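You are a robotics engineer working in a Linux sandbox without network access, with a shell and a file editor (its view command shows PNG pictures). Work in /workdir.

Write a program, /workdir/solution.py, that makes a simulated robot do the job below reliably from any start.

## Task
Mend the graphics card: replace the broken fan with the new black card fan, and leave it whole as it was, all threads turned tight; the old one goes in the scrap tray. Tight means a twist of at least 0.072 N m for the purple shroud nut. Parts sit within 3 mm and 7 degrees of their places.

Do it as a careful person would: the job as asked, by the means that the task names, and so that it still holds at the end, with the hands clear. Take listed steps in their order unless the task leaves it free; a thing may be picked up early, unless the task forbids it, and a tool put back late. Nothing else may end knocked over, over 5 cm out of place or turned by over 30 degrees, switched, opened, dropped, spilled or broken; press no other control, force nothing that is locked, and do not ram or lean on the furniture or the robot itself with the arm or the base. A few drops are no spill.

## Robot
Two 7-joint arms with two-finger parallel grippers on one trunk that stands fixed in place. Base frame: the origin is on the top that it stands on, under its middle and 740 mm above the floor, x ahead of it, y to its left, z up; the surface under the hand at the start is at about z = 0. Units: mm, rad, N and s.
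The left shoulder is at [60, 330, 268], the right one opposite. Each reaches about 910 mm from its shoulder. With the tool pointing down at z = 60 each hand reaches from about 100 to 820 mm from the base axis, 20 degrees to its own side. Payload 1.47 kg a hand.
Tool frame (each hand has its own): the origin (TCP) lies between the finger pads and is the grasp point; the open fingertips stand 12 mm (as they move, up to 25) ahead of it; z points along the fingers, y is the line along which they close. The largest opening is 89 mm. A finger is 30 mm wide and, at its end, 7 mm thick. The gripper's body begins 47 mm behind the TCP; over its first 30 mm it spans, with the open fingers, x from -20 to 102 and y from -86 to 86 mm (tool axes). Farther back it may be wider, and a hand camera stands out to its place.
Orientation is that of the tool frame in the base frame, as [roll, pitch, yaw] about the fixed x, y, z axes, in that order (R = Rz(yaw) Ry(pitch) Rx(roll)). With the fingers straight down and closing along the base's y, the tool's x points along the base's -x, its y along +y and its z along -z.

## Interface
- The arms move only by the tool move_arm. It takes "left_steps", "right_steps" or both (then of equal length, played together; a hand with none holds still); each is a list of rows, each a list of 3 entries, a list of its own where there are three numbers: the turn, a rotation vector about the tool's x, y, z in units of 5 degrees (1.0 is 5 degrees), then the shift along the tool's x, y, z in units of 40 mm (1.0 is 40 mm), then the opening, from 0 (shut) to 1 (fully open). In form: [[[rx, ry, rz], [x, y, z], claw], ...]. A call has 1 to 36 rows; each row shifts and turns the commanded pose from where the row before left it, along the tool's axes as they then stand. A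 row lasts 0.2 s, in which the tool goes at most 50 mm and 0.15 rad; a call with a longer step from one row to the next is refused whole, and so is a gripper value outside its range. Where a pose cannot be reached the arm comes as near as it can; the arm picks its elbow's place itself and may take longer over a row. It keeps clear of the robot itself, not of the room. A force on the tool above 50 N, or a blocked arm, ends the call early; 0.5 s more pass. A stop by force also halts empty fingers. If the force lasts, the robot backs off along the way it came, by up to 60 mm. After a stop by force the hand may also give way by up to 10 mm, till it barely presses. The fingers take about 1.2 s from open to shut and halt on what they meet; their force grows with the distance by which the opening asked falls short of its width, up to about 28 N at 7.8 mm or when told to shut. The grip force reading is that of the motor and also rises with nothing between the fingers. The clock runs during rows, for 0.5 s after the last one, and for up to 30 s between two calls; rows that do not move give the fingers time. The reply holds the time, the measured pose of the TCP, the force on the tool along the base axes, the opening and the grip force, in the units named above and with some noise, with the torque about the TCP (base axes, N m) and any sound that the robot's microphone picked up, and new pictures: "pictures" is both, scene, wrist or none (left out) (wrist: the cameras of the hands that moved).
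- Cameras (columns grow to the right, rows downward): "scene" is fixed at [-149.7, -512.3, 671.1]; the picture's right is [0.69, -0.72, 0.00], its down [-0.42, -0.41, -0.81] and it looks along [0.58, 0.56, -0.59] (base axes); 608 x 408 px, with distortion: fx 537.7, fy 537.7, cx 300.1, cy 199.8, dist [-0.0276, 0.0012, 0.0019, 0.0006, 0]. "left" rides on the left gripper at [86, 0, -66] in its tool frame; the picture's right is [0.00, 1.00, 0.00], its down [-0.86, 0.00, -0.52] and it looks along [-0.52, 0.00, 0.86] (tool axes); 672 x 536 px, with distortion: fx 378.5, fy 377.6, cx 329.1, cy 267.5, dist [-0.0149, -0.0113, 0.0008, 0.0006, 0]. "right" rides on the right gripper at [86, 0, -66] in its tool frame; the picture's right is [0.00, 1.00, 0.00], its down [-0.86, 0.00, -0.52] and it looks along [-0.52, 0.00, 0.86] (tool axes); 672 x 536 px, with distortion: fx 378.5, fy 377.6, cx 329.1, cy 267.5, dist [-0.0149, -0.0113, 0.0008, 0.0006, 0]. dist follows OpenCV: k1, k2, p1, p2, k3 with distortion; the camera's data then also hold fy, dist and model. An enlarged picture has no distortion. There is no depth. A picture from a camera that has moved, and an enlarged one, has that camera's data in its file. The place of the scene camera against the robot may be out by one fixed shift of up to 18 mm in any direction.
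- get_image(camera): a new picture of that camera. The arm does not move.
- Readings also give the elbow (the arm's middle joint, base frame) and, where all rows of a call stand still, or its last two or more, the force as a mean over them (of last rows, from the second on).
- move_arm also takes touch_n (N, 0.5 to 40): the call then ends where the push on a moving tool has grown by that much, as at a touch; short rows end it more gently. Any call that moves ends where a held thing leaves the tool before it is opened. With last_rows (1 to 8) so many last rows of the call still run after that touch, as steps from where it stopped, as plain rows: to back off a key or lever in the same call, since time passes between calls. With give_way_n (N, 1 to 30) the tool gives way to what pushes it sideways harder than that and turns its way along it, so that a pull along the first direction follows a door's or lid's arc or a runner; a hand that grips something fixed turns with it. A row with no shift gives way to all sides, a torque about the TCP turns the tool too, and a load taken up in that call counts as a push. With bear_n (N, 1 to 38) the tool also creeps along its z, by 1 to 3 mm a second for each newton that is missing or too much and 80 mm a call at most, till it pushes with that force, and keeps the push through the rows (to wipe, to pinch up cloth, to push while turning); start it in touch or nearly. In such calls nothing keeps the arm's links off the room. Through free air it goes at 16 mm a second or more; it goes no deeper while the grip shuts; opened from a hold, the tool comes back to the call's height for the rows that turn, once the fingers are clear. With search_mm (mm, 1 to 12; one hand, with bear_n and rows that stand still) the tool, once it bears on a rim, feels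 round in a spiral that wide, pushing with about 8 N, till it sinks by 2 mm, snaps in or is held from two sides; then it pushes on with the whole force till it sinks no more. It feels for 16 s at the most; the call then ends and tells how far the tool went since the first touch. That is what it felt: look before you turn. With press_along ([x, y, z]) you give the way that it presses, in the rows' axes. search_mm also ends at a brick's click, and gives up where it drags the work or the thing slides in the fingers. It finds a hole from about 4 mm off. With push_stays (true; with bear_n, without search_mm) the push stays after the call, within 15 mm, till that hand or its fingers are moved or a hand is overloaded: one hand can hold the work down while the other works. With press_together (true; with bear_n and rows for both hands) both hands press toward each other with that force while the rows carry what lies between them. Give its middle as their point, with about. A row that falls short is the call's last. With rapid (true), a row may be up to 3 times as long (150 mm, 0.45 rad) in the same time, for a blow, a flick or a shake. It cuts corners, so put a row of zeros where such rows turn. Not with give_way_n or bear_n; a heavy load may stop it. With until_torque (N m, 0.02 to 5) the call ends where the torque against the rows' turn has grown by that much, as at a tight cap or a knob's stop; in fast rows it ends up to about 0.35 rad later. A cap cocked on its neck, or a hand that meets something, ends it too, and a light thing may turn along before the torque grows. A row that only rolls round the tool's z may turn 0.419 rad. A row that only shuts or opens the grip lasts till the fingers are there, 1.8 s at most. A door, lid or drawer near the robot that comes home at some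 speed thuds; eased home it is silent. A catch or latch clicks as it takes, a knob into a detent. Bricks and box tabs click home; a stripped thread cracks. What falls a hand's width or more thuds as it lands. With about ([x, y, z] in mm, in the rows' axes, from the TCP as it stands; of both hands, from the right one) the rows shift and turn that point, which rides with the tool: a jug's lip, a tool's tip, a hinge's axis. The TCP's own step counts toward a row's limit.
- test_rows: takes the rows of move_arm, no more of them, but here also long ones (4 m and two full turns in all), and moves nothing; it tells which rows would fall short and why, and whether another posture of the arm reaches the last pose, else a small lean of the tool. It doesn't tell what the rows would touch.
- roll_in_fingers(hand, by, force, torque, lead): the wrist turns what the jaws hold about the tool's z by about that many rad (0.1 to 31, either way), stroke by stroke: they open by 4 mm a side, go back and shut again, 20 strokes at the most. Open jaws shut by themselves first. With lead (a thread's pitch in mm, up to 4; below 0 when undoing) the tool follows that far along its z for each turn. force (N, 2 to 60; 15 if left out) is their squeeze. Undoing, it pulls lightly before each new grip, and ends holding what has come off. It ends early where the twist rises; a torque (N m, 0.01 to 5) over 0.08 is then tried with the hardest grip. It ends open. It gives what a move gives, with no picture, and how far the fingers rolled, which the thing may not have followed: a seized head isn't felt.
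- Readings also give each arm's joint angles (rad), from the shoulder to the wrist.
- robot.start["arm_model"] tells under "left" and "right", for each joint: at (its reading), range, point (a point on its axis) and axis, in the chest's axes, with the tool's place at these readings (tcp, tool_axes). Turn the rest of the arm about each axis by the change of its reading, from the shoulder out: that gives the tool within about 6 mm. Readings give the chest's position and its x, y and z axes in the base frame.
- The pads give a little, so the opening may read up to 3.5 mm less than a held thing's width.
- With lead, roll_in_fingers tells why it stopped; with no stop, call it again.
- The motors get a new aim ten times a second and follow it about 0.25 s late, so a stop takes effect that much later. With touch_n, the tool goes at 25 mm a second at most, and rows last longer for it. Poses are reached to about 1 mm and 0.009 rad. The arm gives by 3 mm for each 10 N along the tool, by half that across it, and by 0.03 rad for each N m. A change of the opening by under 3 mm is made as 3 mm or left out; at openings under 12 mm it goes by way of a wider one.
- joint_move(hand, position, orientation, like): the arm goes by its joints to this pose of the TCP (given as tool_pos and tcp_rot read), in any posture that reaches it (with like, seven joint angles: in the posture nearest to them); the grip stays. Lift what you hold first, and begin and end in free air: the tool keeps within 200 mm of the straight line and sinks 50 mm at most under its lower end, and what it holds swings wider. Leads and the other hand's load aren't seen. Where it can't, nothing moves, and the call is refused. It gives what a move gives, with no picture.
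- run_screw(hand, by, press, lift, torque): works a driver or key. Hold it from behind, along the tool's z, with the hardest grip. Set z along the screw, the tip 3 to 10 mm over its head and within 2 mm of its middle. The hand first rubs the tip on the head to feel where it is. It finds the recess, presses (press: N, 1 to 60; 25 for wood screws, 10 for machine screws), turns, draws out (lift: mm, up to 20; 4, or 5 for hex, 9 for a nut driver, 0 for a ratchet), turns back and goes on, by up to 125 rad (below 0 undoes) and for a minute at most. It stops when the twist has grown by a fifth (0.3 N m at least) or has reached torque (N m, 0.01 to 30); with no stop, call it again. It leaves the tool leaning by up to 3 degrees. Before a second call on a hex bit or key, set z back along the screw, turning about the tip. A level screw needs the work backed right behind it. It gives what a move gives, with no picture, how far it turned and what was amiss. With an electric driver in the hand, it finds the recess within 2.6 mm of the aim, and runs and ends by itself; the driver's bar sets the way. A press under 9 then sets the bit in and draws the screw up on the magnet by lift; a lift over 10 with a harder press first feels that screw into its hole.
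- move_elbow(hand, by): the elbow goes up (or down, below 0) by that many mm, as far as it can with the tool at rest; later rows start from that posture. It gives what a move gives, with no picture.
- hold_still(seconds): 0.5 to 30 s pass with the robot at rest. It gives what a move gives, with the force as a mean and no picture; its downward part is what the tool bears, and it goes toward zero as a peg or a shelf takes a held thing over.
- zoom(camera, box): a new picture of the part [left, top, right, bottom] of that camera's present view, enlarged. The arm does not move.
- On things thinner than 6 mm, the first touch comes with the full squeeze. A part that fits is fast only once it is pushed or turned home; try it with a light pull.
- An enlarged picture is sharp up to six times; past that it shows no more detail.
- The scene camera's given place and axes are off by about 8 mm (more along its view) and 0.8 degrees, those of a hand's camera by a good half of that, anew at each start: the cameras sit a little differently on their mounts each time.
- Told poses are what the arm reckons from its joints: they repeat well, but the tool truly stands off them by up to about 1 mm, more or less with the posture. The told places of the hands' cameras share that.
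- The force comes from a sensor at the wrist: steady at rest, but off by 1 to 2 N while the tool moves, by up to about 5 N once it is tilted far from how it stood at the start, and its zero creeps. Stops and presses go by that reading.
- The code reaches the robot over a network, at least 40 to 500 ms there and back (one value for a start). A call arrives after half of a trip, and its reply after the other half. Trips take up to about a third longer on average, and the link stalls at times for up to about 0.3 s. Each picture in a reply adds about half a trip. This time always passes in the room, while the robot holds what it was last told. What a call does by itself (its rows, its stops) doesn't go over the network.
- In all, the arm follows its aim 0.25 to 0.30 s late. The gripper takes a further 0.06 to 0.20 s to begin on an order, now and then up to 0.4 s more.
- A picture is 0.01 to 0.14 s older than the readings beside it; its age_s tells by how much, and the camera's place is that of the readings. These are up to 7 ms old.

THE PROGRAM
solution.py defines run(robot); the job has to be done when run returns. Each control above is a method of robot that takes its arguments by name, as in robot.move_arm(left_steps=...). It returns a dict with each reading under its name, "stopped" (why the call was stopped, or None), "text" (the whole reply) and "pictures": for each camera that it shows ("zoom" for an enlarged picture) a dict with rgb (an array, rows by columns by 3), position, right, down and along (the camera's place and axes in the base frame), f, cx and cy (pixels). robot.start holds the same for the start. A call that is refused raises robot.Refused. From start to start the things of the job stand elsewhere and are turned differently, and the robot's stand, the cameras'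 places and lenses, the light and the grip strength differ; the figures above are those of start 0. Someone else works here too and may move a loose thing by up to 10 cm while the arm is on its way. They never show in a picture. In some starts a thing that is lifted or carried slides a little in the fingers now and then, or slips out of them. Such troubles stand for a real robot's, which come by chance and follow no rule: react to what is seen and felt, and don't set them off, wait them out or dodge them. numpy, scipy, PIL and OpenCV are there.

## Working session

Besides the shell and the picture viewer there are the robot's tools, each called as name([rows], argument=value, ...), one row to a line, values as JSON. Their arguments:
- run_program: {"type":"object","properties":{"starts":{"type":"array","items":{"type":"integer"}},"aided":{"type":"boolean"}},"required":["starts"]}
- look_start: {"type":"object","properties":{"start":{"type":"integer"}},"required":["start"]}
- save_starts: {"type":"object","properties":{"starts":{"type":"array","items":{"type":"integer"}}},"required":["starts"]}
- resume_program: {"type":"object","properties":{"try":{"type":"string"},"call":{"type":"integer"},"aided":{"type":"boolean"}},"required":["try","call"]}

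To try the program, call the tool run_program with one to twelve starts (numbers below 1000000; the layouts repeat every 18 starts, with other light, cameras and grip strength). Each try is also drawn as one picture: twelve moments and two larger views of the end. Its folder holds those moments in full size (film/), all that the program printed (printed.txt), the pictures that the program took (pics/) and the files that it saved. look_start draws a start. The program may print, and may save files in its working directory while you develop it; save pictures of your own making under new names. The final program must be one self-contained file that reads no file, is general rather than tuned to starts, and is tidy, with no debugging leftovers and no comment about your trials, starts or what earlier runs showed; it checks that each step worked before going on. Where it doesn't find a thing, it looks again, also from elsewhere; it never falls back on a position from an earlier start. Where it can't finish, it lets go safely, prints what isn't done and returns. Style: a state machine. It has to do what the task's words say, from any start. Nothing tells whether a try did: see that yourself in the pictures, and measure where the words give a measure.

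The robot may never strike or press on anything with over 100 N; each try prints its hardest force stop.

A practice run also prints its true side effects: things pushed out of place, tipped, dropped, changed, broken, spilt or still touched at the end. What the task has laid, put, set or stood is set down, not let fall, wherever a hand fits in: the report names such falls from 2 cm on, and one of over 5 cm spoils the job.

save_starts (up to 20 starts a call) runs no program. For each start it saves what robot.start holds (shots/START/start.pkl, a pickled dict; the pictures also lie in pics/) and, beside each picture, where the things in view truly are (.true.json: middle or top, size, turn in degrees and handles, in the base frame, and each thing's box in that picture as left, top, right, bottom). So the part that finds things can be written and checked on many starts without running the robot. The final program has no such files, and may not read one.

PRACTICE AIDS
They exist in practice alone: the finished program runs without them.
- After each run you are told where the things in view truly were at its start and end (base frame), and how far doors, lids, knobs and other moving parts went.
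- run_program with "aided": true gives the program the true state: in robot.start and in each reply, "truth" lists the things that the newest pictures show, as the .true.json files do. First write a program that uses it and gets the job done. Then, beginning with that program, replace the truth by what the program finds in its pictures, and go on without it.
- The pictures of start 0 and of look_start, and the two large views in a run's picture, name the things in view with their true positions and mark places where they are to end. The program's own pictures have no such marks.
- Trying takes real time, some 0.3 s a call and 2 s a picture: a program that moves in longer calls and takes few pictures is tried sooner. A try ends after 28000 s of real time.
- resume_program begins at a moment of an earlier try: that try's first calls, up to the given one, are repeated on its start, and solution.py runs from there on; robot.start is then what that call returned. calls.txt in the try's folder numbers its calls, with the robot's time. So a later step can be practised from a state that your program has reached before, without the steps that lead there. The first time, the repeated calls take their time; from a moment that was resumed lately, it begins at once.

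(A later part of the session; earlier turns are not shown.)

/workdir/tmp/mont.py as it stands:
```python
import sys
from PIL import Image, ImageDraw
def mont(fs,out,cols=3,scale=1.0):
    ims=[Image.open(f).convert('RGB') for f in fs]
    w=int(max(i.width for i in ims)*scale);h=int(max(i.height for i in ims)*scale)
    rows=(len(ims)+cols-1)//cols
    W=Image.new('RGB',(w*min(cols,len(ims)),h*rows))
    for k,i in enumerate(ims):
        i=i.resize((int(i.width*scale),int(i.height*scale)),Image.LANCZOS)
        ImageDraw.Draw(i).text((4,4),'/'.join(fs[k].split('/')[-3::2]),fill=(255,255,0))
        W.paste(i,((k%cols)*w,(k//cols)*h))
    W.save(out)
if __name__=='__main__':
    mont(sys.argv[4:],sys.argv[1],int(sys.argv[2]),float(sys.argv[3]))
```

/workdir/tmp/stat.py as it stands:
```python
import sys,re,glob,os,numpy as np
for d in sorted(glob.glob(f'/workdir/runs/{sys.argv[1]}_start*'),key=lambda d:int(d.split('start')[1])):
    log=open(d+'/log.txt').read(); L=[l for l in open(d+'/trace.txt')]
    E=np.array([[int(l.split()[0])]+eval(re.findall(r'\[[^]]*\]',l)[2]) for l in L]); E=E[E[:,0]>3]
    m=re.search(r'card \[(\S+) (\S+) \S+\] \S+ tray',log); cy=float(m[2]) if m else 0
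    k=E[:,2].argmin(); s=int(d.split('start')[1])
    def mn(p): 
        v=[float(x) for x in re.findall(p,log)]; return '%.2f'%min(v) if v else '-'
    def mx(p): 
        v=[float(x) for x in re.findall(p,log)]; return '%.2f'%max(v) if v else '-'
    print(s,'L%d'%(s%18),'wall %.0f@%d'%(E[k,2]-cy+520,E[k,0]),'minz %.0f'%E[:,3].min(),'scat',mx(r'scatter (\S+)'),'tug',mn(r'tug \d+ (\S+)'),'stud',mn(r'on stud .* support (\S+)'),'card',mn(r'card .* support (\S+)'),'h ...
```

run_program(starts=[73,75,77,78,80,82,84,87])

```text
start 73: the program ran to its end; ended at 1599 s after 655 calls; force stops 0; side effects: none; picture: runs/026_start73/film.png
truly, at the start (base frame, mm): black card fan middle [230.0, -14.0, 36.0], turned -90.0 degrees; white fan shroud middle [230.0, -50.0, 45.0], turned -90.0 degrees; purple shroud nut middle [209.0, 26.0, 52.0], turned -90.0 degrees; purple shroud nut middle [251.0, 26.0, 52.0], turned -90.0 degrees; purple shroud nut middle [209.0, -126.0, 52.0], turned -90.0 degrees; purple shroud nut middle [251.0, -126.0, 52.0], turned -90.0 degrees; broken fan middle [230.0, -86.0, 36.0], turned -90.0 degrees; scrap tray top [215.0, 180.0, 4.0], turned -90.0 degrees; graphics card leaflet middle [482.0, 67.0, 133.0], turned -86.0 degrees; scrap tray middle [215.0, 180.0, 12.0], turned -90.0 degrees; twin fan card middle [230.0, -50.0, 34.0], turned -90.0 degrees; blue controller card middle [290.0, 413.0, 36.0], turned -90.0 degrees; yellow backup module middle [180.0, 395.0, 20.0], turned -90.0 degrees; white air filter middle [315.0, 510.0, 35.0], turned -90.0 degrees
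truly, at the end (base frame, mm): black card fan middle [230.0, -14.0, 36.0], turned -90.0 degrees; black card fan middle [230.0, -86.0, 36.0], turned -90.0 degrees; white fan shroud middle [230.0, -49.0, 45.0], turned -90.0 degrees; purple shroud nut middle [209.0, 27.0, 52.0], turned -32.0 degrees; purple shroud nut middle [251.0, 26.0, 52.0], turned -70.0 degrees; purple shroud nut middle [209.0, -125.0, 52.0], turned -31.0 degrees; purple shroud nut middle [251.0, -126.0, 52.0], turned -33.0 degrees; broken fan middle [211.0, 180.0, 10.0], turned -90.0 degrees; scrap tray top [215.0, 180.0, 4.0], turned -90.0 degrees; twin fan card middle [230.0, -50.0, 34.0], turned -90.0 degrees; scrap tray middle [215.0, 180.0, 12.0], turned -90.0 degrees; graphics card leaflet middle [482.0, 67.0, 133.0], turned -86.0 degrees; yellow backup module middle [180.0, 395.0, 20.0], turned -90.0 degrees; blue controller card middle [290.0, 413.0, 36.0], turned -90.0 degrees
The card is mended.

start 75: the program ran to its end; ended at 1834 s after 664 calls; force stops 0; side effects: none; picture: runs/026_start75/film.png
truly, at the start (base frame, mm): black card fan middle [180.0, -14.0, 36.0], turned -90.0 degrees; black card fan middle [293.0, 58.0, 6.0], turned -49.0 degrees; white fan shroud middle [180.0, -50.0, 45.0], turned -90.0 degrees; purple shroud nut middle [159.0, 26.0, 52.0], turned -90.0 degrees; purple shroud nut middle [201.0, 26.0, 52.0], turned -90.0 degrees; purple shroud nut middle [159.0, -126.0, 52.0], turned -90.0 degrees; purple shroud nut middle [201.0, -126.0, 52.0], turned -90.0 degrees; broken fan middle [180.0, -86.0, 36.0], turned -90.0 degrees; graphics card leaflet middle [450.0, 9.0, 133.0], turned -88.0 degrees; scrap tray middle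 [165.0, 180.0, 12.0], turned -90.0 degrees; twin fan card middle [180.0, -50.0, 34.0], turned -90.0 degrees; blue controller card middle [240.0, 413.0, 36.0], turned -90.0 degrees
truly, at the end (base frame, mm): black card fan middle [180.0, -14.0, 36.0], turned -91.0 degrees; black card fan middle [179.0, -86.0, 36.0], turned -90.0 degrees; white fan shroud middle [180.0, -49.0, 45.0], turned -91.0 degrees; purple shroud nut middle [159.0, 26.0, 52.0], turned -62.0 degrees; purple shroud nut middle [201.0, 26.0, 52.0], turned -32.0 degrees; purple shroud nut middle [159.0, -126.0, 52.0], turned -59.0 degrees; purple shroud nut middle [201.0, -126.0, 52.0], turned -34.0 degrees; broken fan middle [161.0, 179.0, 10.0], turned -90.0 degrees; scrap tray top [165.0, 180.0, 4.0], turned -90.0 degrees; twin fan card middle [180.0, -50.0, 34.0], turned -90.0 degrees; scrap tray middle [165.0, 180.0, 12.0], turned -90.0 degrees; graphics card leaflet middle [450.0, 9.0, 133.0], turned -88.0 degrees; yellow backup module middle [130.0, 395.0, 20.0], turned -90.0 degrees; blue controller card middle [240.0, 413.0, 36.0], turned -90.0 degrees
start_nut: the fingers missed the nut
The card is mended.

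start 77: the program ran to its end; ended at 1123 s after 433 calls; force stops 0; side effects: none; picture: runs/026_start77/film.png
truly, at the start (base frame, mm): black card fan middle [230.0, -64.0, 36.0], turned -90.0 degrees; black card fan middle [178.0, -392.0, 6.0], turned -167.0 degrees; white fan shroud middle [230.0, -100.0, 45.0], turned -90.0 degrees; purple shroud nut middle [209.0, -24.0, 52.0], turned -90.0 degrees; purple shroud nut middle [251.0, -24.0, 52.0], turned -90.0 degrees; purple shroud nut middle [209.0, -176.0, 52.0], turned -90.0 degrees; purple shroud nut middle [251.0, -176.0, 52.0], turned -90.0 degrees; broken fan middle [230.0, -136.0, 36.0], turned -90.0 degrees; scrap tray top [215.0, 130.0, 4.0], turned -90.0 degrees; graphics card leaflet middle [493.0, -184.0, 133.0], turned -91.0 degrees; scrap tray middle [215.0, 130.0, 12.0], turned -90.0 degrees; twin fan card middle [230.0, -100.0, 34.0], turned -90.0 degrees; blue controller card middle [290.0, 363.0, 36.0], turned -90.0 degrees
truly, at the end (base frame, mm): black card fan middle [229.0, -64.0, 36.0], turned -90.0 degrees; black card fan middle [178.0, -392.0, 6.0], turned -167.0 degrees; white fan shroud middle [230.0, -100.0, 45.0], turned -90.0 degrees; purple shroud nut middle [209.0, -24.0, 52.0], turned -90.0 degrees; purple shroud nut middle [251.0, -24.0, 52.0], turned -90.0 degrees; purple shroud nut middle [344.0, -55.0, 7.0], turned -15.0 degrees; purple shroud nut middle [250.0, -176.0, 56.0], turned -167.0 degrees; broken fan middle [229.0, -136.0, 36.0], turned -90.0 degrees; scrap tray top [215.0, 130.0, 4.0], turned -90.0 degrees; twin fan card middle [230.0, -100.0, 34.0], turned -90.0 degrees; graphics card leaflet middle [493.0, -184.0,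 133.0], turned -91.0 degrees; scrap tray middle [215.0, 130.0, 12.0], turned -90.0 degrees
undo_nut: there is no room on the table
recover: there is no room on the table
recover: there is no room on the table
recover: there is no room on the table
undo_nut: there is no room on the table
recover: there is no room on the table
recover: there is no room on the table
recover: there is no room on the table
undo_nut: there is no room on the table
recover: there is no room on the table
recover: there is no room on the table
recover: there is no room on the table
undo_nut: there is no room on the table
recover: there is no room on the table
recover: there is no room on the table
recover: there is no room on the table
undo_nut: there is no room on the table
recover: there is no room on the table
recover: there is no room on the table
recover: there is no room on the table
undo_nut: there is no room on the table
recover: there is no room on the table
recover: there is no room on the table
recover: there is no room on the table
undo_nut: there is no room on the table
recover: there is no room on the table
recover: there is no room on the table
recover: there is no room on the table
undo_nut: there is no room on the table
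recover: there is no room on the table
recover: there is no room on the table
recover: there is no room on the table
undo_nut: there is no room on the table
recover: there is no room on the table
recover: there is no room on the table
recover: there is no room on the table
undo_nut: there is no room on the table
recover: there is no room on the table
recover: there is no room on the table
recover: there is no room on the table
Not done: take the nuts off, take the shroud off, put the broken fan in the scrap tray, seat the new fan, put the shroud back, turn the nuts tight

start 78: the simulator could not run this start; take another

start 80: the program ran to its end; ended at 1586 s after 656 calls; force stops 0; side effects: none; picture: runs/026_start80/film.png
truly, at the start (base frame, mm): black card fan middle [280.0, -14.0, 36.0], turned -90.0 degrees; black card fan middle [186.0, -227.0, 6.0], turned 136.0 degrees; white fan shroud middle [280.0, -50.0, 45.0], turned -90.0 degrees; purple shroud nut middle [259.0, 26.0, 52.0], turned -90.0 degrees; purple shroud nut middle [301.0, 26.0, 52.0], turned -90.0 degrees; purple shroud nut middle [259.0, -126.0, 52.0], turned -90.0 degrees; purple shroud nut middle [301.0, -126.0, 52.0], turned -90.0 degrees; broken fan middle [280.0, -86.0, 36.0], turned -90.0 degrees; scrap tray top [265.0, 180.0, 4.0], turned -90.0 degrees; graphics card leaflet middle [551.0, -103.0, 133.0], turned -95.0 degrees; scrap tray middle [265.0, 180.0, 12.0], turned -90.0 degrees; blue controller card middle [340.0, 413.0, 36.0], turned -90.0 degrees; twin fan card middle [280.0, -50.0, 34.0], turned -90.0 degrees; yellow backup module middle [230.0, 395.0, 20.0], turned -90.0 degrees; white air filter middle [365.0, 510.0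, 35.0], turned -90.0 degrees; white air filter middle [315.0, 510.0, 35.0], turned -90.0 degrees
truly, at the end (base frame, mm): black card fan middle [280.0, -14.0, 36.0], turned -90.0 degrees; black card fan middle [280.0, -86.0, 36.0], turned 180.0 degrees; white fan shroud middle [280.0, -51.0, 45.0], turned -91.0 degrees; purple shroud nut middle [259.0, 26.0, 52.0], turned -29.0 degrees; purple shroud nut middle [301.0, 26.0, 52.0], turned -34.0 degrees; purple shroud nut middle [259.0, -126.0, 52.0], turned -44.0 degrees; purple shroud nut middle [301.0, -126.0, 52.0], turned -32.0 degrees; broken fan middle [263.0, 180.0, 10.0], turned -90.0 degrees; scrap tray top [265.0, 180.0, 4.0], turned -90.0 degrees; twin fan card middle [280.0, -50.0, 34.0], turned -90.0 degrees; scrap tray middle [265.0, 180.0, 12.0], turned -90.0 degrees; graphics card leaflet middle [551.0, -103.0, 133.0], turned -95.0 degrees; yellow backup module middle [230.0, 395.0, 20.0], turned -90.0 degrees; blue controller card middle [340.0, 413.0, 36.0], turned -90.0 degrees
The card is mended.

start 82: the program ran to its end; ended at 216 s after 144 calls; force stops 0; side effects: none; picture: runs/026_start82/film.png
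truly, at the start (base frame, mm): black card fan middle [330.0, 36.0, 36.0], turned -90.0 degrees; black card fan middle [430.0, 67.0, 6.0], turned 147.0 degrees; white fan shroud middle [330.0, 0.0, 45.0], turned -90.0 degrees; purple shroud nut middle [309.0, 76.0, 52.0], turned -90.0 degrees; purple shroud nut middle [351.0, 76.0, 52.0], turned -90.0 degrees; purple shroud nut middle [309.0, -76.0, 52.0], turned -90.0 degrees; purple shroud nut middle [351.0, -76.0, 52.0], turned -90.0 degrees; broken fan middle [330.0, -36.0, 36.0], turned -90.0 degrees; scrap tray top [315.0, 230.0, 4.0], turned -90.0 degrees; scrap tray middle [315.0, 230.0, 12.0], turned -90.0 degrees; twin fan card middle [330.0, 0.0, 34.0], turned -90.0 degrees; graphics card leaflet middle [579.0, 28.0, 133.0], turned -91.0 degrees; blue controller card middle [390.0, 463.0, 36.0], turned -90.0 degrees; yellow backup module middle [280.0, 445.0, 20.0], turned -90.0 degrees; black cage fan middle [290.0, 515.0, 22.0], turned -90.0 degrees; white air filter middle [365.0, 560.0, 35.0], turned -90.0 degrees
truly, at the end (base frame, mm): black card fan middle [330.0, 36.0, 36.0], turned -90.0 degrees; black card fan middle [430.0, 67.0, 6.0], turned 147.0 degrees; white fan shroud middle [330.0, 0.0, 45.0], turned -90.0 degrees; purple shroud nut middle [309.0, 76.0, 52.0], turned -90.0 degrees; purple shroud nut middle [351.0, 76.0, 52.0], turned -90.0 degrees; purple shroud nut middle [309.0, -76.0, 52.0], turned -90.0 degrees; purple shroud nut middle [351.0, -76.0, 52.0], turned -90.0 degrees; broken fan middle [330.0, -36.0, 36.0], turned -90.0 degrees; scrap tray top [315.0, 230.0, 4.0], turned -90.0 degrees; twin fan card middle [330.0, 0.0, 34.0], turned -90.0 degrees; scrap tray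 middle [315.0, 230.0, 12.0], turned -90.0 degrees; graphics card leaflet middle [579.0, 28.0, 133.0], turned -91.0 degrees
find_card: the card was not found
find_card: the card was not found
find_card: the card was not found
find_card: the card was not found
find_card: the card was not found
find_card: the card was not found
find_card: the card was not found
find_card: the card was not found
find_card: the card was not found
find_card: the card was not found
Not done: take the nuts off, take the shroud off, put the broken fan in the scrap tray, seat the new fan, put the shroud back, turn the nuts tight

start 84: the program ran to its end; ended at 1747 s after 669 calls; force stops 0; side effects: none; picture: runs/026_start84/film.png
truly, at the start (base frame, mm): black card fan middle [280.0, -64.0, 36.0], turned -90.0 degrees; black card fan middle [102.0, -165.0, 6.0], turned -58.0 degrees; white fan shroud middle [280.0, -100.0, 45.0], turned -90.0 degrees; purple shroud nut middle [259.0, -24.0, 52.0], turned -90.0 degrees; purple shroud nut middle [301.0, -24.0, 52.0], turned -90.0 degrees; purple shroud nut middle [259.0, -176.0, 52.0], turned -90.0 degrees; purple shroud nut middle [301.0, -176.0, 52.0], turned -90.0 degrees; broken fan middle [280.0, -136.0, 36.0], turned -90.0 degrees; scrap tray top [265.0, 130.0, 4.0], turned -90.0 degrees; graphics card leaflet middle [510.0, -64.0, 133.0], turned -79.0 degrees; scrap tray middle [265.0, 130.0, 12.0], turned -90.0 degrees; twin fan card middle [280.0, -100.0, 34.0], turned -90.0 degrees; blue controller card middle [340.0, 363.0, 36.0], turned -90.0 degrees
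truly, at the end (base frame, mm): black card fan middle [281.0, -64.0, 36.0], turned -90.0 degrees; black card fan middle [280.0, -136.0, 36.0], turned 0.0 degrees; white fan shroud middle [280.0, -100.0, 45.0], turned -90.0 degrees; purple shroud nut middle [259.0, -24.0, 52.0], turned -31.0 degrees; purple shroud nut middle [301.0, -24.0, 52.0], turned -44.0 degrees; purple shroud nut middle [259.0, -176.0, 52.0], turned -32.0 degrees; purple shroud nut middle [301.0, -176.0, 52.0], turned -32.0 degrees; broken fan middle [265.0, 132.0, 10.0], turned -90.0 degrees; scrap tray top [265.0, 130.0, 4.0], turned -90.0 degrees; twin fan card middle [280.0, -100.0, 34.0], turned -90.0 degrees; scrap tray middle [265.0, 130.0, 12.0], turned -90.0 degrees; graphics card leaflet middle [510.0, -64.0, 133.0], turned -79.0 degrees; blue controller card middle [340.0, 363.0, 36.0], turned -90.0 degrees
tighten_nut: the fingers met something by the nut
The card is mended.

start 87: the program ran to its end; ended at 1864 s after 691 calls; force stops 1, the hardest at 50 N; side effects: none; picture: runs/026_start87/film.png
truly, at the start (base frame, mm): black card fan middle [230.0, -14.0, 36.0], turned -90.0 degrees; black card fan middle [30.0, -158.0, 6.0], turned -29.0 degrees; white fan shroud middle [230.0, -50.0, 45.0], turned -90.0 degrees; purple shroud nut middle [209.0, 26.0, 52.0], turned -90.0 degrees; purple shroud nut middle [251.0, 26.0, 52.0], turned -90.0 degrees; purple shroud nut middle [209.0, -126.0, 52.0], turned -90.0 degrees; purple shroud nut middle [251.0, -126.0, 52.0], turned -90.0 degrees; broken fan middle [230.0, -86.0, 36.0], turned -90.0 degrees; graphics card leaflet middle [444.0, -185.0, 133.0], turned -82.0 degrees; scrap tray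 middle [215.0, 180.0, 12.0], turned -90.0 degrees; twin fan card middle [230.0, -50.0, 34.0], turned -90.0 degrees; blue controller card middle [290.0, 413.0, 36.0], turned -90.0 degrees; yellow backup module middle [180.0, 395.0, 20.0], turned -90.0 degrees
truly, at the end (base frame, mm): black card fan middle [231.0, -14.0, 36.0], turned -90.0 degrees; black card fan middle [230.0, -86.0, 36.0], turned 0.0 degrees; white fan shroud middle [231.0, -50.0, 45.0], turned -90.0 degrees; purple shroud nut middle [209.0, 26.0, 52.0], turned -34.0 degrees; purple shroud nut middle [251.0, 26.0, 52.0], turned -27.0 degrees; purple shroud nut middle [209.0, -126.0, 52.0], turned -38.0 degrees; purple shroud nut middle [251.0, -126.0, 52.0], turned -41.0 degrees; broken fan middle [213.0, 180.0, 10.0], turned -90.0 degrees; scrap tray top [215.0, 180.0, 4.0], turned -90.0 degrees; twin fan card middle [230.0, -50.0, 34.0], turned -90.0 degrees; scrap tray middle [215.0, 180.0, 12.0], turned -90.0 degrees; graphics card leaflet middle [463.0, -177.0, 133.0], turned -89.0 degrees; yellow backup module middle [180.0, 395.0, 20.0], turned -90.0 degrees; blue controller card middle [290.0, 413.0, 36.0], turned -90.0 degrees
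undo_nut: stopped in row 21 (right hand): the force on the tool passed its limit at 50 N (the readings are from after the stop); the commanded pose is now the measured one
recover: something is in the way of the nut
The card is mended.
```

```bash
cd /workdir; python tmp/stat.py 026 2>&1 | tail -9; sed -n 1,22p runs/026_start77/log.txt | cut -c1-160; echo; grep -B8 -A12 -m1 "STOP" runs/026_start87/log.txt | cut -c1-160; echo; grep -B12 -A6 "met something" runs/026_start84/log.txt | cut -c1-160; python tmp/mont.py tmp/a.png 4 0.6 $(ls runs/026_start82/pics/*_right.png | sed -n 2,5p) $(ls runs/026_start77/pics/*_right.png | sed -n 2,5p) $(ls runs/026_start87/pics/*_right.png | sed -n 2,5p)
```

```text
73 L1 wall 89@67 minz 499 scat 0.11 tug -0.15 stud 0.94 card 0.68 hand 0.74 felt 2 miss 0.8 1.9 !! 0
75 L3 wall 62@402 minz 499 scat 0.08 tug -0.22 stud 0.96 card 0.72 hand 0.74 felt 1 miss 0.4 1.7 !! 1
77 L5 wall 97@67 minz 490 scat 0.12 tug -0.35 stud 0.98 card - hand - felt 0 miss !! 40
80 L8 wall 119@266 minz 493 scat 0.09 tug -0.29 stud 0.98 card 0.72 hand 0.74 felt 0 miss 0.6 1.6 !! 0
82 L10 wall 113@14 minz 520 scat - tug - stud - card - hand - felt 0 miss !! 10
84 L12 wall 158@414 minz 460 scat 0.12 tug -0.27 stud 0.96 card 0.77 hand 0.71 felt 2 miss 0.6 0.3 !! 1
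87 L15 wall 79@293 minz 444 scat 0.18 tug -0.24 stud 0.14 card 0.73 hand 0.74 felt 2 miss 0.3 1.4 !! 2
== clear_view turn 0 call 0 t 0.0
== find_card turn 0 call 2 t 5.5
   33 mount [2.47 -0.63 -4.79] scatter 0.116 9
== find_parts turn 0 call 33 t 53.2
   33 card [230.21 -100.87 0.00] 0.003 tray [215.51 128.88 24.00] fan [178.38 -390.01 12.00]
== undo_nut turn 0 call 33 t 53.2
   37 on stud [-0.22 1.43 -0.04] support 0.992
   65 tug 8 -0.240 15.700
   65 grip [-0.03 -0.05 14.50] opening 15.700
   66 park nut [345.00 -55.00 13.50]
   71 lowered [-0.20 0.40 0.50] [0.00 0.50 0.50]
== check_nut_parked turn 0 call 73 t 161.4
   76 elbow 0.397 [88.0, -305.9, 563.1] [0.20 0.30 0.10]
   78 sight nut [344.58 -54.64 13.50] off [-0.23 -0.03 -0.00] tilt 0.000 support 1.000
== undo_nut turn 1 call 78 t 166.1
   82 on stud [-0.31 1.18 -0.07] support 0.984
   110 tug 8 -0.110 15.700
   110 grip [0.07 0.02 14.50] opening 15.700
!! 110 undo_nut: there is no room on the table
!! 110 recover: there is no room on the table
!! 110 recover: there is no room on the table
!! 110 recover: there is no room on the table

== check_nut_parked turn 0 call 75 t 180.8
   78 sight nut [344.26 70.08 13.50] off [-0.01 -0.33 0.00] tilt 0.000 support 0.969
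== undo_nut turn 1 call 78 t 183.4
   81 elbow 0.318 [-6.9, -400.9, 548.9] [-0.23 -0.02 0.15]
   85 on stud [-0.24 0.98 -0.42] support 0.992
   113 tug 8 0.590 15.200
   113 grip [0.00 -0.01 14.50] opening 15.200
   114 park nut [410.00 75.00 13.50]
   116 STOP stopped in row 21 (right hand): the force on the tool passed its limit at 50 N (the readings are from after th [399.3, 60.6, 134.7]
!! 116 undo_nut: stopped in row 21 (right hand): the force on the tool passed its limit at 50 N (the readings are from after the stop); the commanded pose is no
   117 park nut [410.00 80.00 13.50]
   121 lowered [0.08 0.21 45.00] [0.10 0.30 -0.80]
!! 121 recover: something is in the way of the nut
   122 park nut [480.00 125.00 13.50]
   127 lowered [0.28 0.22 -0.10] [0.10 0.20 0.30]
== undo_nut turn 1 call 131 t 314.9
   136 on stud [0.57 -0.39 3.59] support 0.141
== check_nut_parked turn 1 call 136 t 324.4
   140 sight nut [480.64 125.26 13.50] off [0.35 0.04 -0.00] tilt 0.000 support 1.000
== undo_nut turn 2 call 140 t 334.1
   143 elbow 0.351 [76.1, -298.0, 564.2] [-0.27 -0.12 0.35]

== check_nut_home turn 2 call 571 t 1460.4
   574 elbow 0.504 [74.1, -310.9, 564.8] [0.54 0.06 -0.25]
   578 on stud [0.24 0.38 0.06] support 0.984
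== start_nut turn 3 call 578 t 1470.2
   582 sight nut [374.43 181.08 13.50] off [0.06 0.21 -0.00] tilt 0.000 support 0.969
   584 grip [0.31 0.57 15.60] opening 14.800
   587 slid nut [-0.21 0.04 -0.29] [0.00 0.01 0.00] support 1.000
   588 stud [0.96 0.03 0.00] 0.458
   591 lowered [-0.00 0.47 3.82] [0.20 0.80 -0.50]
   592 felt [-1.60 0.06 -0.38] [0.71 1.32 5.02] None
== tighten_nut turn 3 call 595 t 1516.0
   599 on stud [-0.39 -0.21 3.77] support 0.992
!! 600 tighten_nut: the fingers met something by the nut
== tighten_nut turn 3 call 602 t 1526.4
   606 on stud [-0.50 -0.17 3.75] support 0.977
   650 stroke 8 -0.834 [-0.11, 0.14, -0.07] [0.80 0.60 -0.50] 15.700
   659 twist -0.027 [0.01 0.05 0.07 0.08 0.11 0.11 0.13 0.16 0.14] 15.700
== check_nut_home turn 3 call 661 t 1735.1
   664 elbow 0.517 [58.0, -330.1, 566.0] [0.04 0.03 0.35]
```

View /workdir/tmp/a.png

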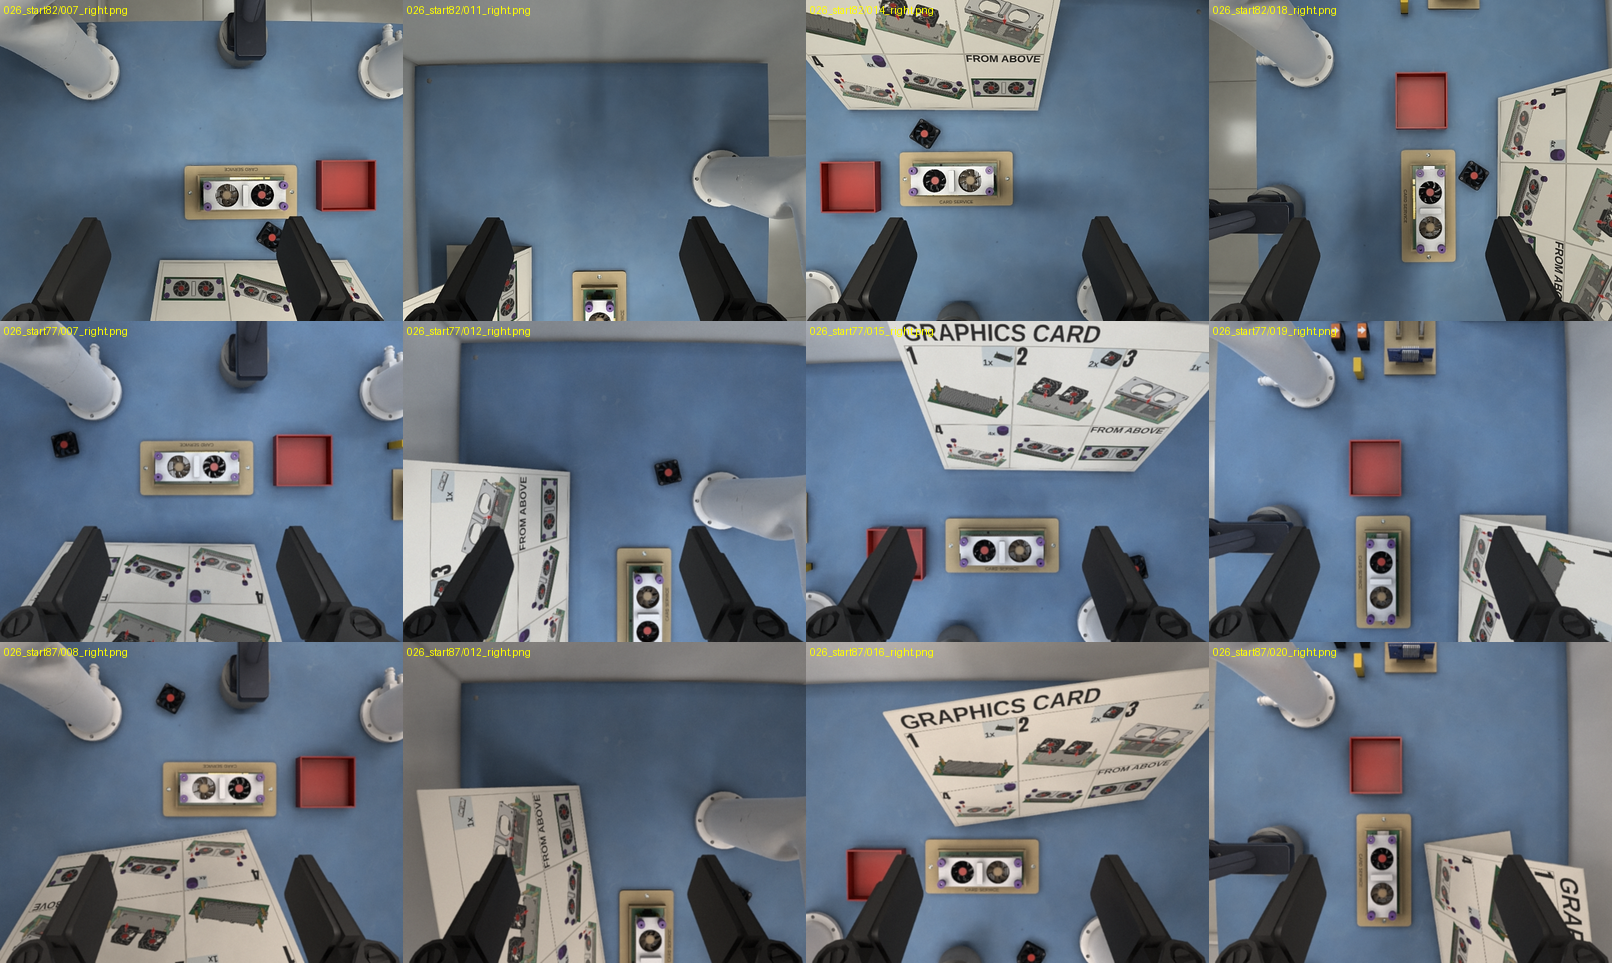

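```bash
cd /workdir && wc -l src/*.py dev/*.py && cat src/a_head.py src/b_arm.py
```

```text
   66 src/a_head.py
  216 src/b_arm.py
  171 src/c_see.py
  206 src/d_parts.py
  124 src/e_bench.py
  231 src/f_hand.py
  316 src/g_job.py
   71 dev/base.py
   69 dev/common.py
   24 dev/e_back.py
   23 dev/e_cal.py
   36 dev/e_cycle.py
   31 dev/e_reach.py
   17 dev/e_strip.py
   13 dev/e_torque.py
   11 dev/e_tray.py
   27 dev/kin.py
 1652 total
"""Mend the graphics card: swap its broken fan for the spare one and close it up again.

Lengths are in mm, angles in rad and forces in N. Poses are 4 x 4 matrices in the base frame.
"""
from collections import Counter, namedtuple
from contextlib import suppress
from dataclasses import dataclass, replace
from itertools import combinations, product

import cv2
import numpy as np
from scipy import ndimage
from scipy.optimize import least_squares
from scipy.spatial.transform import Rotation

PI = np.pi
UP = np.array([0.0, 0.0, 1.0])


class Setback(Exception):
    """A step did not work; the state machine looks at the bench again and carries on."""


def pose_of(place, yaw=0.0):
    pose = np.eye(4)
    pose[:3, :3] = Rotation.from_rotvec(yaw * UP).as_matrix()
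    pose[:3, 3] = place
    return pose


def nudged(pose, change):
    step = pose_of(change[:3])
    step[:3, :3] = Rotation.from_rotvec(change[3:]).as_matrix()
    return pose @ step


def apply(pose, points):
    return np.asarray(points, float) @ pose[:3, :3].T + pose[:3, 3]


def yaw_of(pose):
    return np.arctan2(pose[1, 0], pose[0, 0])


def tilt_of(pose):
    return np.arccos(np.clip(pose[2, 2], -1, 1))


def wrap(angle, period=2 * PI):
    return (angle + period / 2) % period - period / 2


def levelled(pose, height):
    return pose_of([*pose[:2, 3], height], yaw_of(pose))


def turned_to(pose, heading, period):
    """The same part, described with its x axis as near to a heading as its symmetry allows."""
    turn = heading - yaw_of(pose)
    return nudged(pose, [0, 0, 0, 0, 0, turn - (wrap(turn, period) if period else 0)])


def length(vector):
    return np.linalg.norm(vector, axis=-1)


# ---------------------------------------------------------------- the arms

FULL_OPENING = 89.0
ROWS_PER_CALL = 36
WRIST_RANGE = 2.85
WRIST_BEHIND = 250.0
ROOMY_RADIUS = 255.0


class Spot(namedtuple('Spot', 'x y z heading lean', defaults=[0.0])):
    """A tool pose: heading is the way that the camera's side faces, lean tips the fingers that way."""

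    @property
    def place(self):
        return np.array(self[:3])

    @property
    def pose(self):
        pose = pose_of(self.place)
        pose[:3, :3] = Rotation.from_euler('xyz', [PI, -self.lean, self.heading]).as_matrix()
        return pose

    def at(self, z):
        return self._replace(z=z)

    def shifted(self, by):
        return Spot(*(self.place + by), *self[3:])


class Arm:
    """One arm. It keeps track of the commanded pose, since rows are steps from there."""

    def __init__(self, bench, side):
        self.bench, self.robot, self.side = bench, bench.robot, side
        start = self.robot.start
        model = start['arm_model'][side]
        chest = pose_of(start['chest position'])
        chest[:3, :3] = np.array(start['chest axes']).T
        self.zero = np.array(model['at'])
        self.limits = np.array(model['range'])
        self.pivots = apply(chest, model['point'])
        self.axes = np.array(model['axis']) @ chest[:3, :3].T
        self.axes /= length(self.axes)[:, None]
        self.tool = pose_of(model['tcp'])
        self.tool[:3, :3] = np.array(model['tool_axes']).T
        self.tool = chest @ self.tool
        self.base = self.pivots[0, :2]
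        self.gap = min(FULL_OPENING, self.opening)
        self.adopt(PI)

    def read(self, name):
        return self.bench.reply[f'{self.side}_{name}']

    @property
    def pose(self):
        pose = pose_of(self.read('tool_pos'))
        pose[:3, :3] = Rotation.from_euler('xyz', self.read('tcp_rot')).as_matrix()
        return pose

    @property
    def place(self):
        return np.array(self.read('tool_pos'), float)

    @property
    def opening(self):
        return self.read('opening')

    @property
    def force(self):
        return np.array(self.bench.reply.get(f'{self.side}_mean force', self.read('contact_force')), float)

    def adopt(self, heading):
        """Take the measured pose for the commanded one."""
        self.aim = self.pose
        heading += wrap(yaw_of(self.aim) - heading)
        self.spot, self.trust = Spot(*self.place, heading, np.arcsin(self.aim[2, 0])), 1

    def bearing(self, place):
        """The heading at which the last joint stands in the middle of its range."""
        return np.arctan2(*(np.asarray(place[:2]) - self.base)[::-1])

    def facing(self, place, heading, lean=0.0):
        middle = self.bearing(place)
        return Spot(*place, middle + wrap(heading - middle), lean)

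    def forward(self, joints):
        carried, pivots, axes = np.eye(4), [], []
        turns = Rotation.from_rotvec(self.axes * (joints - self.zero)[:, None]).as_matrix()
        for pivot, axis, turn in zip(self.pivots, self.axes, turns):
            pivots.append(apply(carried, pivot))
            axes.append(carried[:3, :3] @ axis)
            step = pose_of(pivot - turn @ pivot)
            step[:3, :3] = turn
            carried = carried @ step
        return carried @ self.tool, np.array(pivots), np.array(axes)

    def posture(self, spot):
        """Joint angles for a spot, with the elbow up and the arm as nearly in one plane as may be."""
        middle, way = self.bearing(spot), np.sign(self.axes[0, 2])
        like = np.array([way * middle, -0.3, 0.0, 2.2, 0.0, 1.25, way * (middle - spot.heading)])
        stiff = np.array([0.05, 0.05, 1.0, 0.05, 1.0, 0.05, 0.01])
        joints, goal = like.copy(), spot.pose
        for pull in [0.01] * 40 + [0.0] * 20:
            pose, pivots, axes = self.forward(joints)
            error = np.r_[(goal - pose)[:3, 3] / 300, Rotation.from_matrix(goal[:3, :3] @ pose[:3, :3].T).as_rotvec()]
            slope = np.vstack([np.cross(axes, pose[:3, 3] - pivots).T / 300, axes.T])
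            step = np.linalg.solve(slope.T @ slope + np.diag(pull * stiff + 1e-3),
                                   slope.T @ error + pull * stiff * (like - joints))
            joints = np.clip(joints + step / max(1, abs(step).max() / 0.4), *self.limits.T)
        return joints

    def cramp(self, spot):
        """How much too near to the base a spot brings the wrist, which would throw the elbow far back."""
        return max(0.0, ROOMY_RADIUS - length(apply(spot.pose, -WRIST_BEHIND * UP)[:2] - self.base))

    def jump(self, spot, like=None):
        """Go by the joints, into a plain posture unless another is given."""
        like = self.posture(spot) if like is None else like
        self.bench.reply = self.robot.joint_move(
            hand=self.side, position=spot.place.tolist(), like=like.tolist(),
            orientation=Rotation.from_matrix(spot.pose[:3, :3]).as_euler('xyz').tolist())
        if self.bench.reply['stopped']:
            self.adopt(self.bearing(self.place))
            raise Setback(self.bench.reply['stopped'])
        self.spot, self.aim, self.trust = spot, spot.pose, 8

    def straighten(self):
        """Bring the elbow back up if it has swung to a side, in steps that leave the tool in its place."""
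        joints, plain = np.array(self.read('joint angles')), self.posture(self.spot)
        swing = abs(plain - joints)[:3].max()
        if swing > 0.3:
            with suppress(self.robot.Refused):
                for like in np.linspace(joints, plain, int(swing / 0.45) + 2)[1:]:
                    self.jump(self.spot, like)
            note('elbow', swing, self.read('elbow'), self.place - self.spot.place)
            self.go(self.spot, rest=1)

    def plan(self, steps, stride, swing):
        """Spot and finger gap for each row. A step is a spot to go straight to, or a gap to set."""
        here, gap = self.spot, self.gap
        path = [] if np.allclose(self.aim, here.pose) else [(here, gap)]
        for step in steps:
            if not isinstance(step, Spot):
                gap = min(float(step), FULL_OPENING)
                path.append((here, gap))
                continue
            leg = np.subtract(step, here)
            only_rolls = np.allclose(leg[[0, 1, 2, 4]], 0) and abs(here.lean) < 1e-9
            count = int(np.ceil(max(1, length(leg[:3]) / stride, length(leg[3:]) / (swing if only_rolls else min(swing, 0.13)))))
            path += [(Spot(*(here + leg * (k + 1) / count)), gap) for k in range(count)]
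            here = step
        return path

    def rows(self, path):
        rows, before = [], self.aim
        for spot, gap in path:
            step = np.linalg.inv(before) @ spot.pose
            turn = Rotation.from_matrix(step[:3, :3]).as_rotvec() / np.radians(5)
            rows.append([turn.round(7).tolist(), (step[:3, 3] / 40).round(7).tolist(), gap / FULL_OPENING])
            before = spot.pose
        return {f'{self.side}_steps': rows}

    def reaches(self, *steps):
        path = self.plan(steps, 400.0, 0.13)
        thinned = path[::-int(np.ceil(len(path) / ROWS_PER_CALL))][::-1]
        return 'every row is in reach' in self.robot.test_rows(**self.rows(thinned))['text']

    def move(self, *steps, stride=40.0, swing=0.13, rest=0, **options):
        """Take the steps; tells why the arm stopped early, or None."""
        path = self.plan(steps, stride, swing)
        path += path[-1:] * rest
        for k in range(0, len(path), ROWS_PER_CALL):
            part = path[k:k + ROWS_PER_CALL]
            self.bench.reply = self.robot.move_arm(**self.rows(part), **options)
            stopped, (goal, self.gap) = self.bench.reply['stopped'], part[-1]
            if stopped or 'bear_n' in options:
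                guarded = stopped and options and 'bear_n' not in options and 'measured' not in stopped
                self.halt(goal, on_line=guarded)
                return stopped
            self.spot, self.aim = goal, goal.pose
        if not options:
            self.trim()
        return None

    def go(self, *steps, **options):
        """Take steps that nothing should stand in the way of."""
        stopped = self.move(*steps, **options)
        if stopped:
            raise Setback(stopped)
        if length(self.place - self.spot.place) > 6:
            self.adopt(self.spot.heading)
            raise Setback('the arm fell short')

    def route(self, spot, level):
        """Up to a level at least, across, and down to a spot."""
        level = max(level, self.spot.z, spot.z)
        return [self.spot.at(level)] * bool(self.spot.z < level - 0.1) + [spot.at(level)] + [spot] * bool(spot.z < level - 0.1)

    def halt(self, goal, on_line):
        """Take up the commanded pose after a call that ended short of its goal."""
        start, trust = np.array(self.spot), self.trust
        self.adopt((self.spot.heading + goal.heading) / 2)
        if on_line:
            leg = goal - start
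            self.spot = Spot(*(start + leg * ((self.spot - start) @ leg) / (leg @ leg)))
            self.aim, self.trust = self.spot.pose, min(trust, 4)

    def trim(self):
        """Let the readings in free air correct the record of the commanded pose, little by little."""
        error = np.linalg.inv(self.aim) @ self.pose
        change = np.r_[error[:3, 3], Rotation.from_matrix(error[:3, :3]).as_rotvec()]
        if length(change[:3]) < 3 and length(change[3:]) < 0.02 and self.opening < self.gap + 4:
            self.trust = min(self.trust + 1, 8)
            self.aim = nudged(self.aim, change / self.trust)
```

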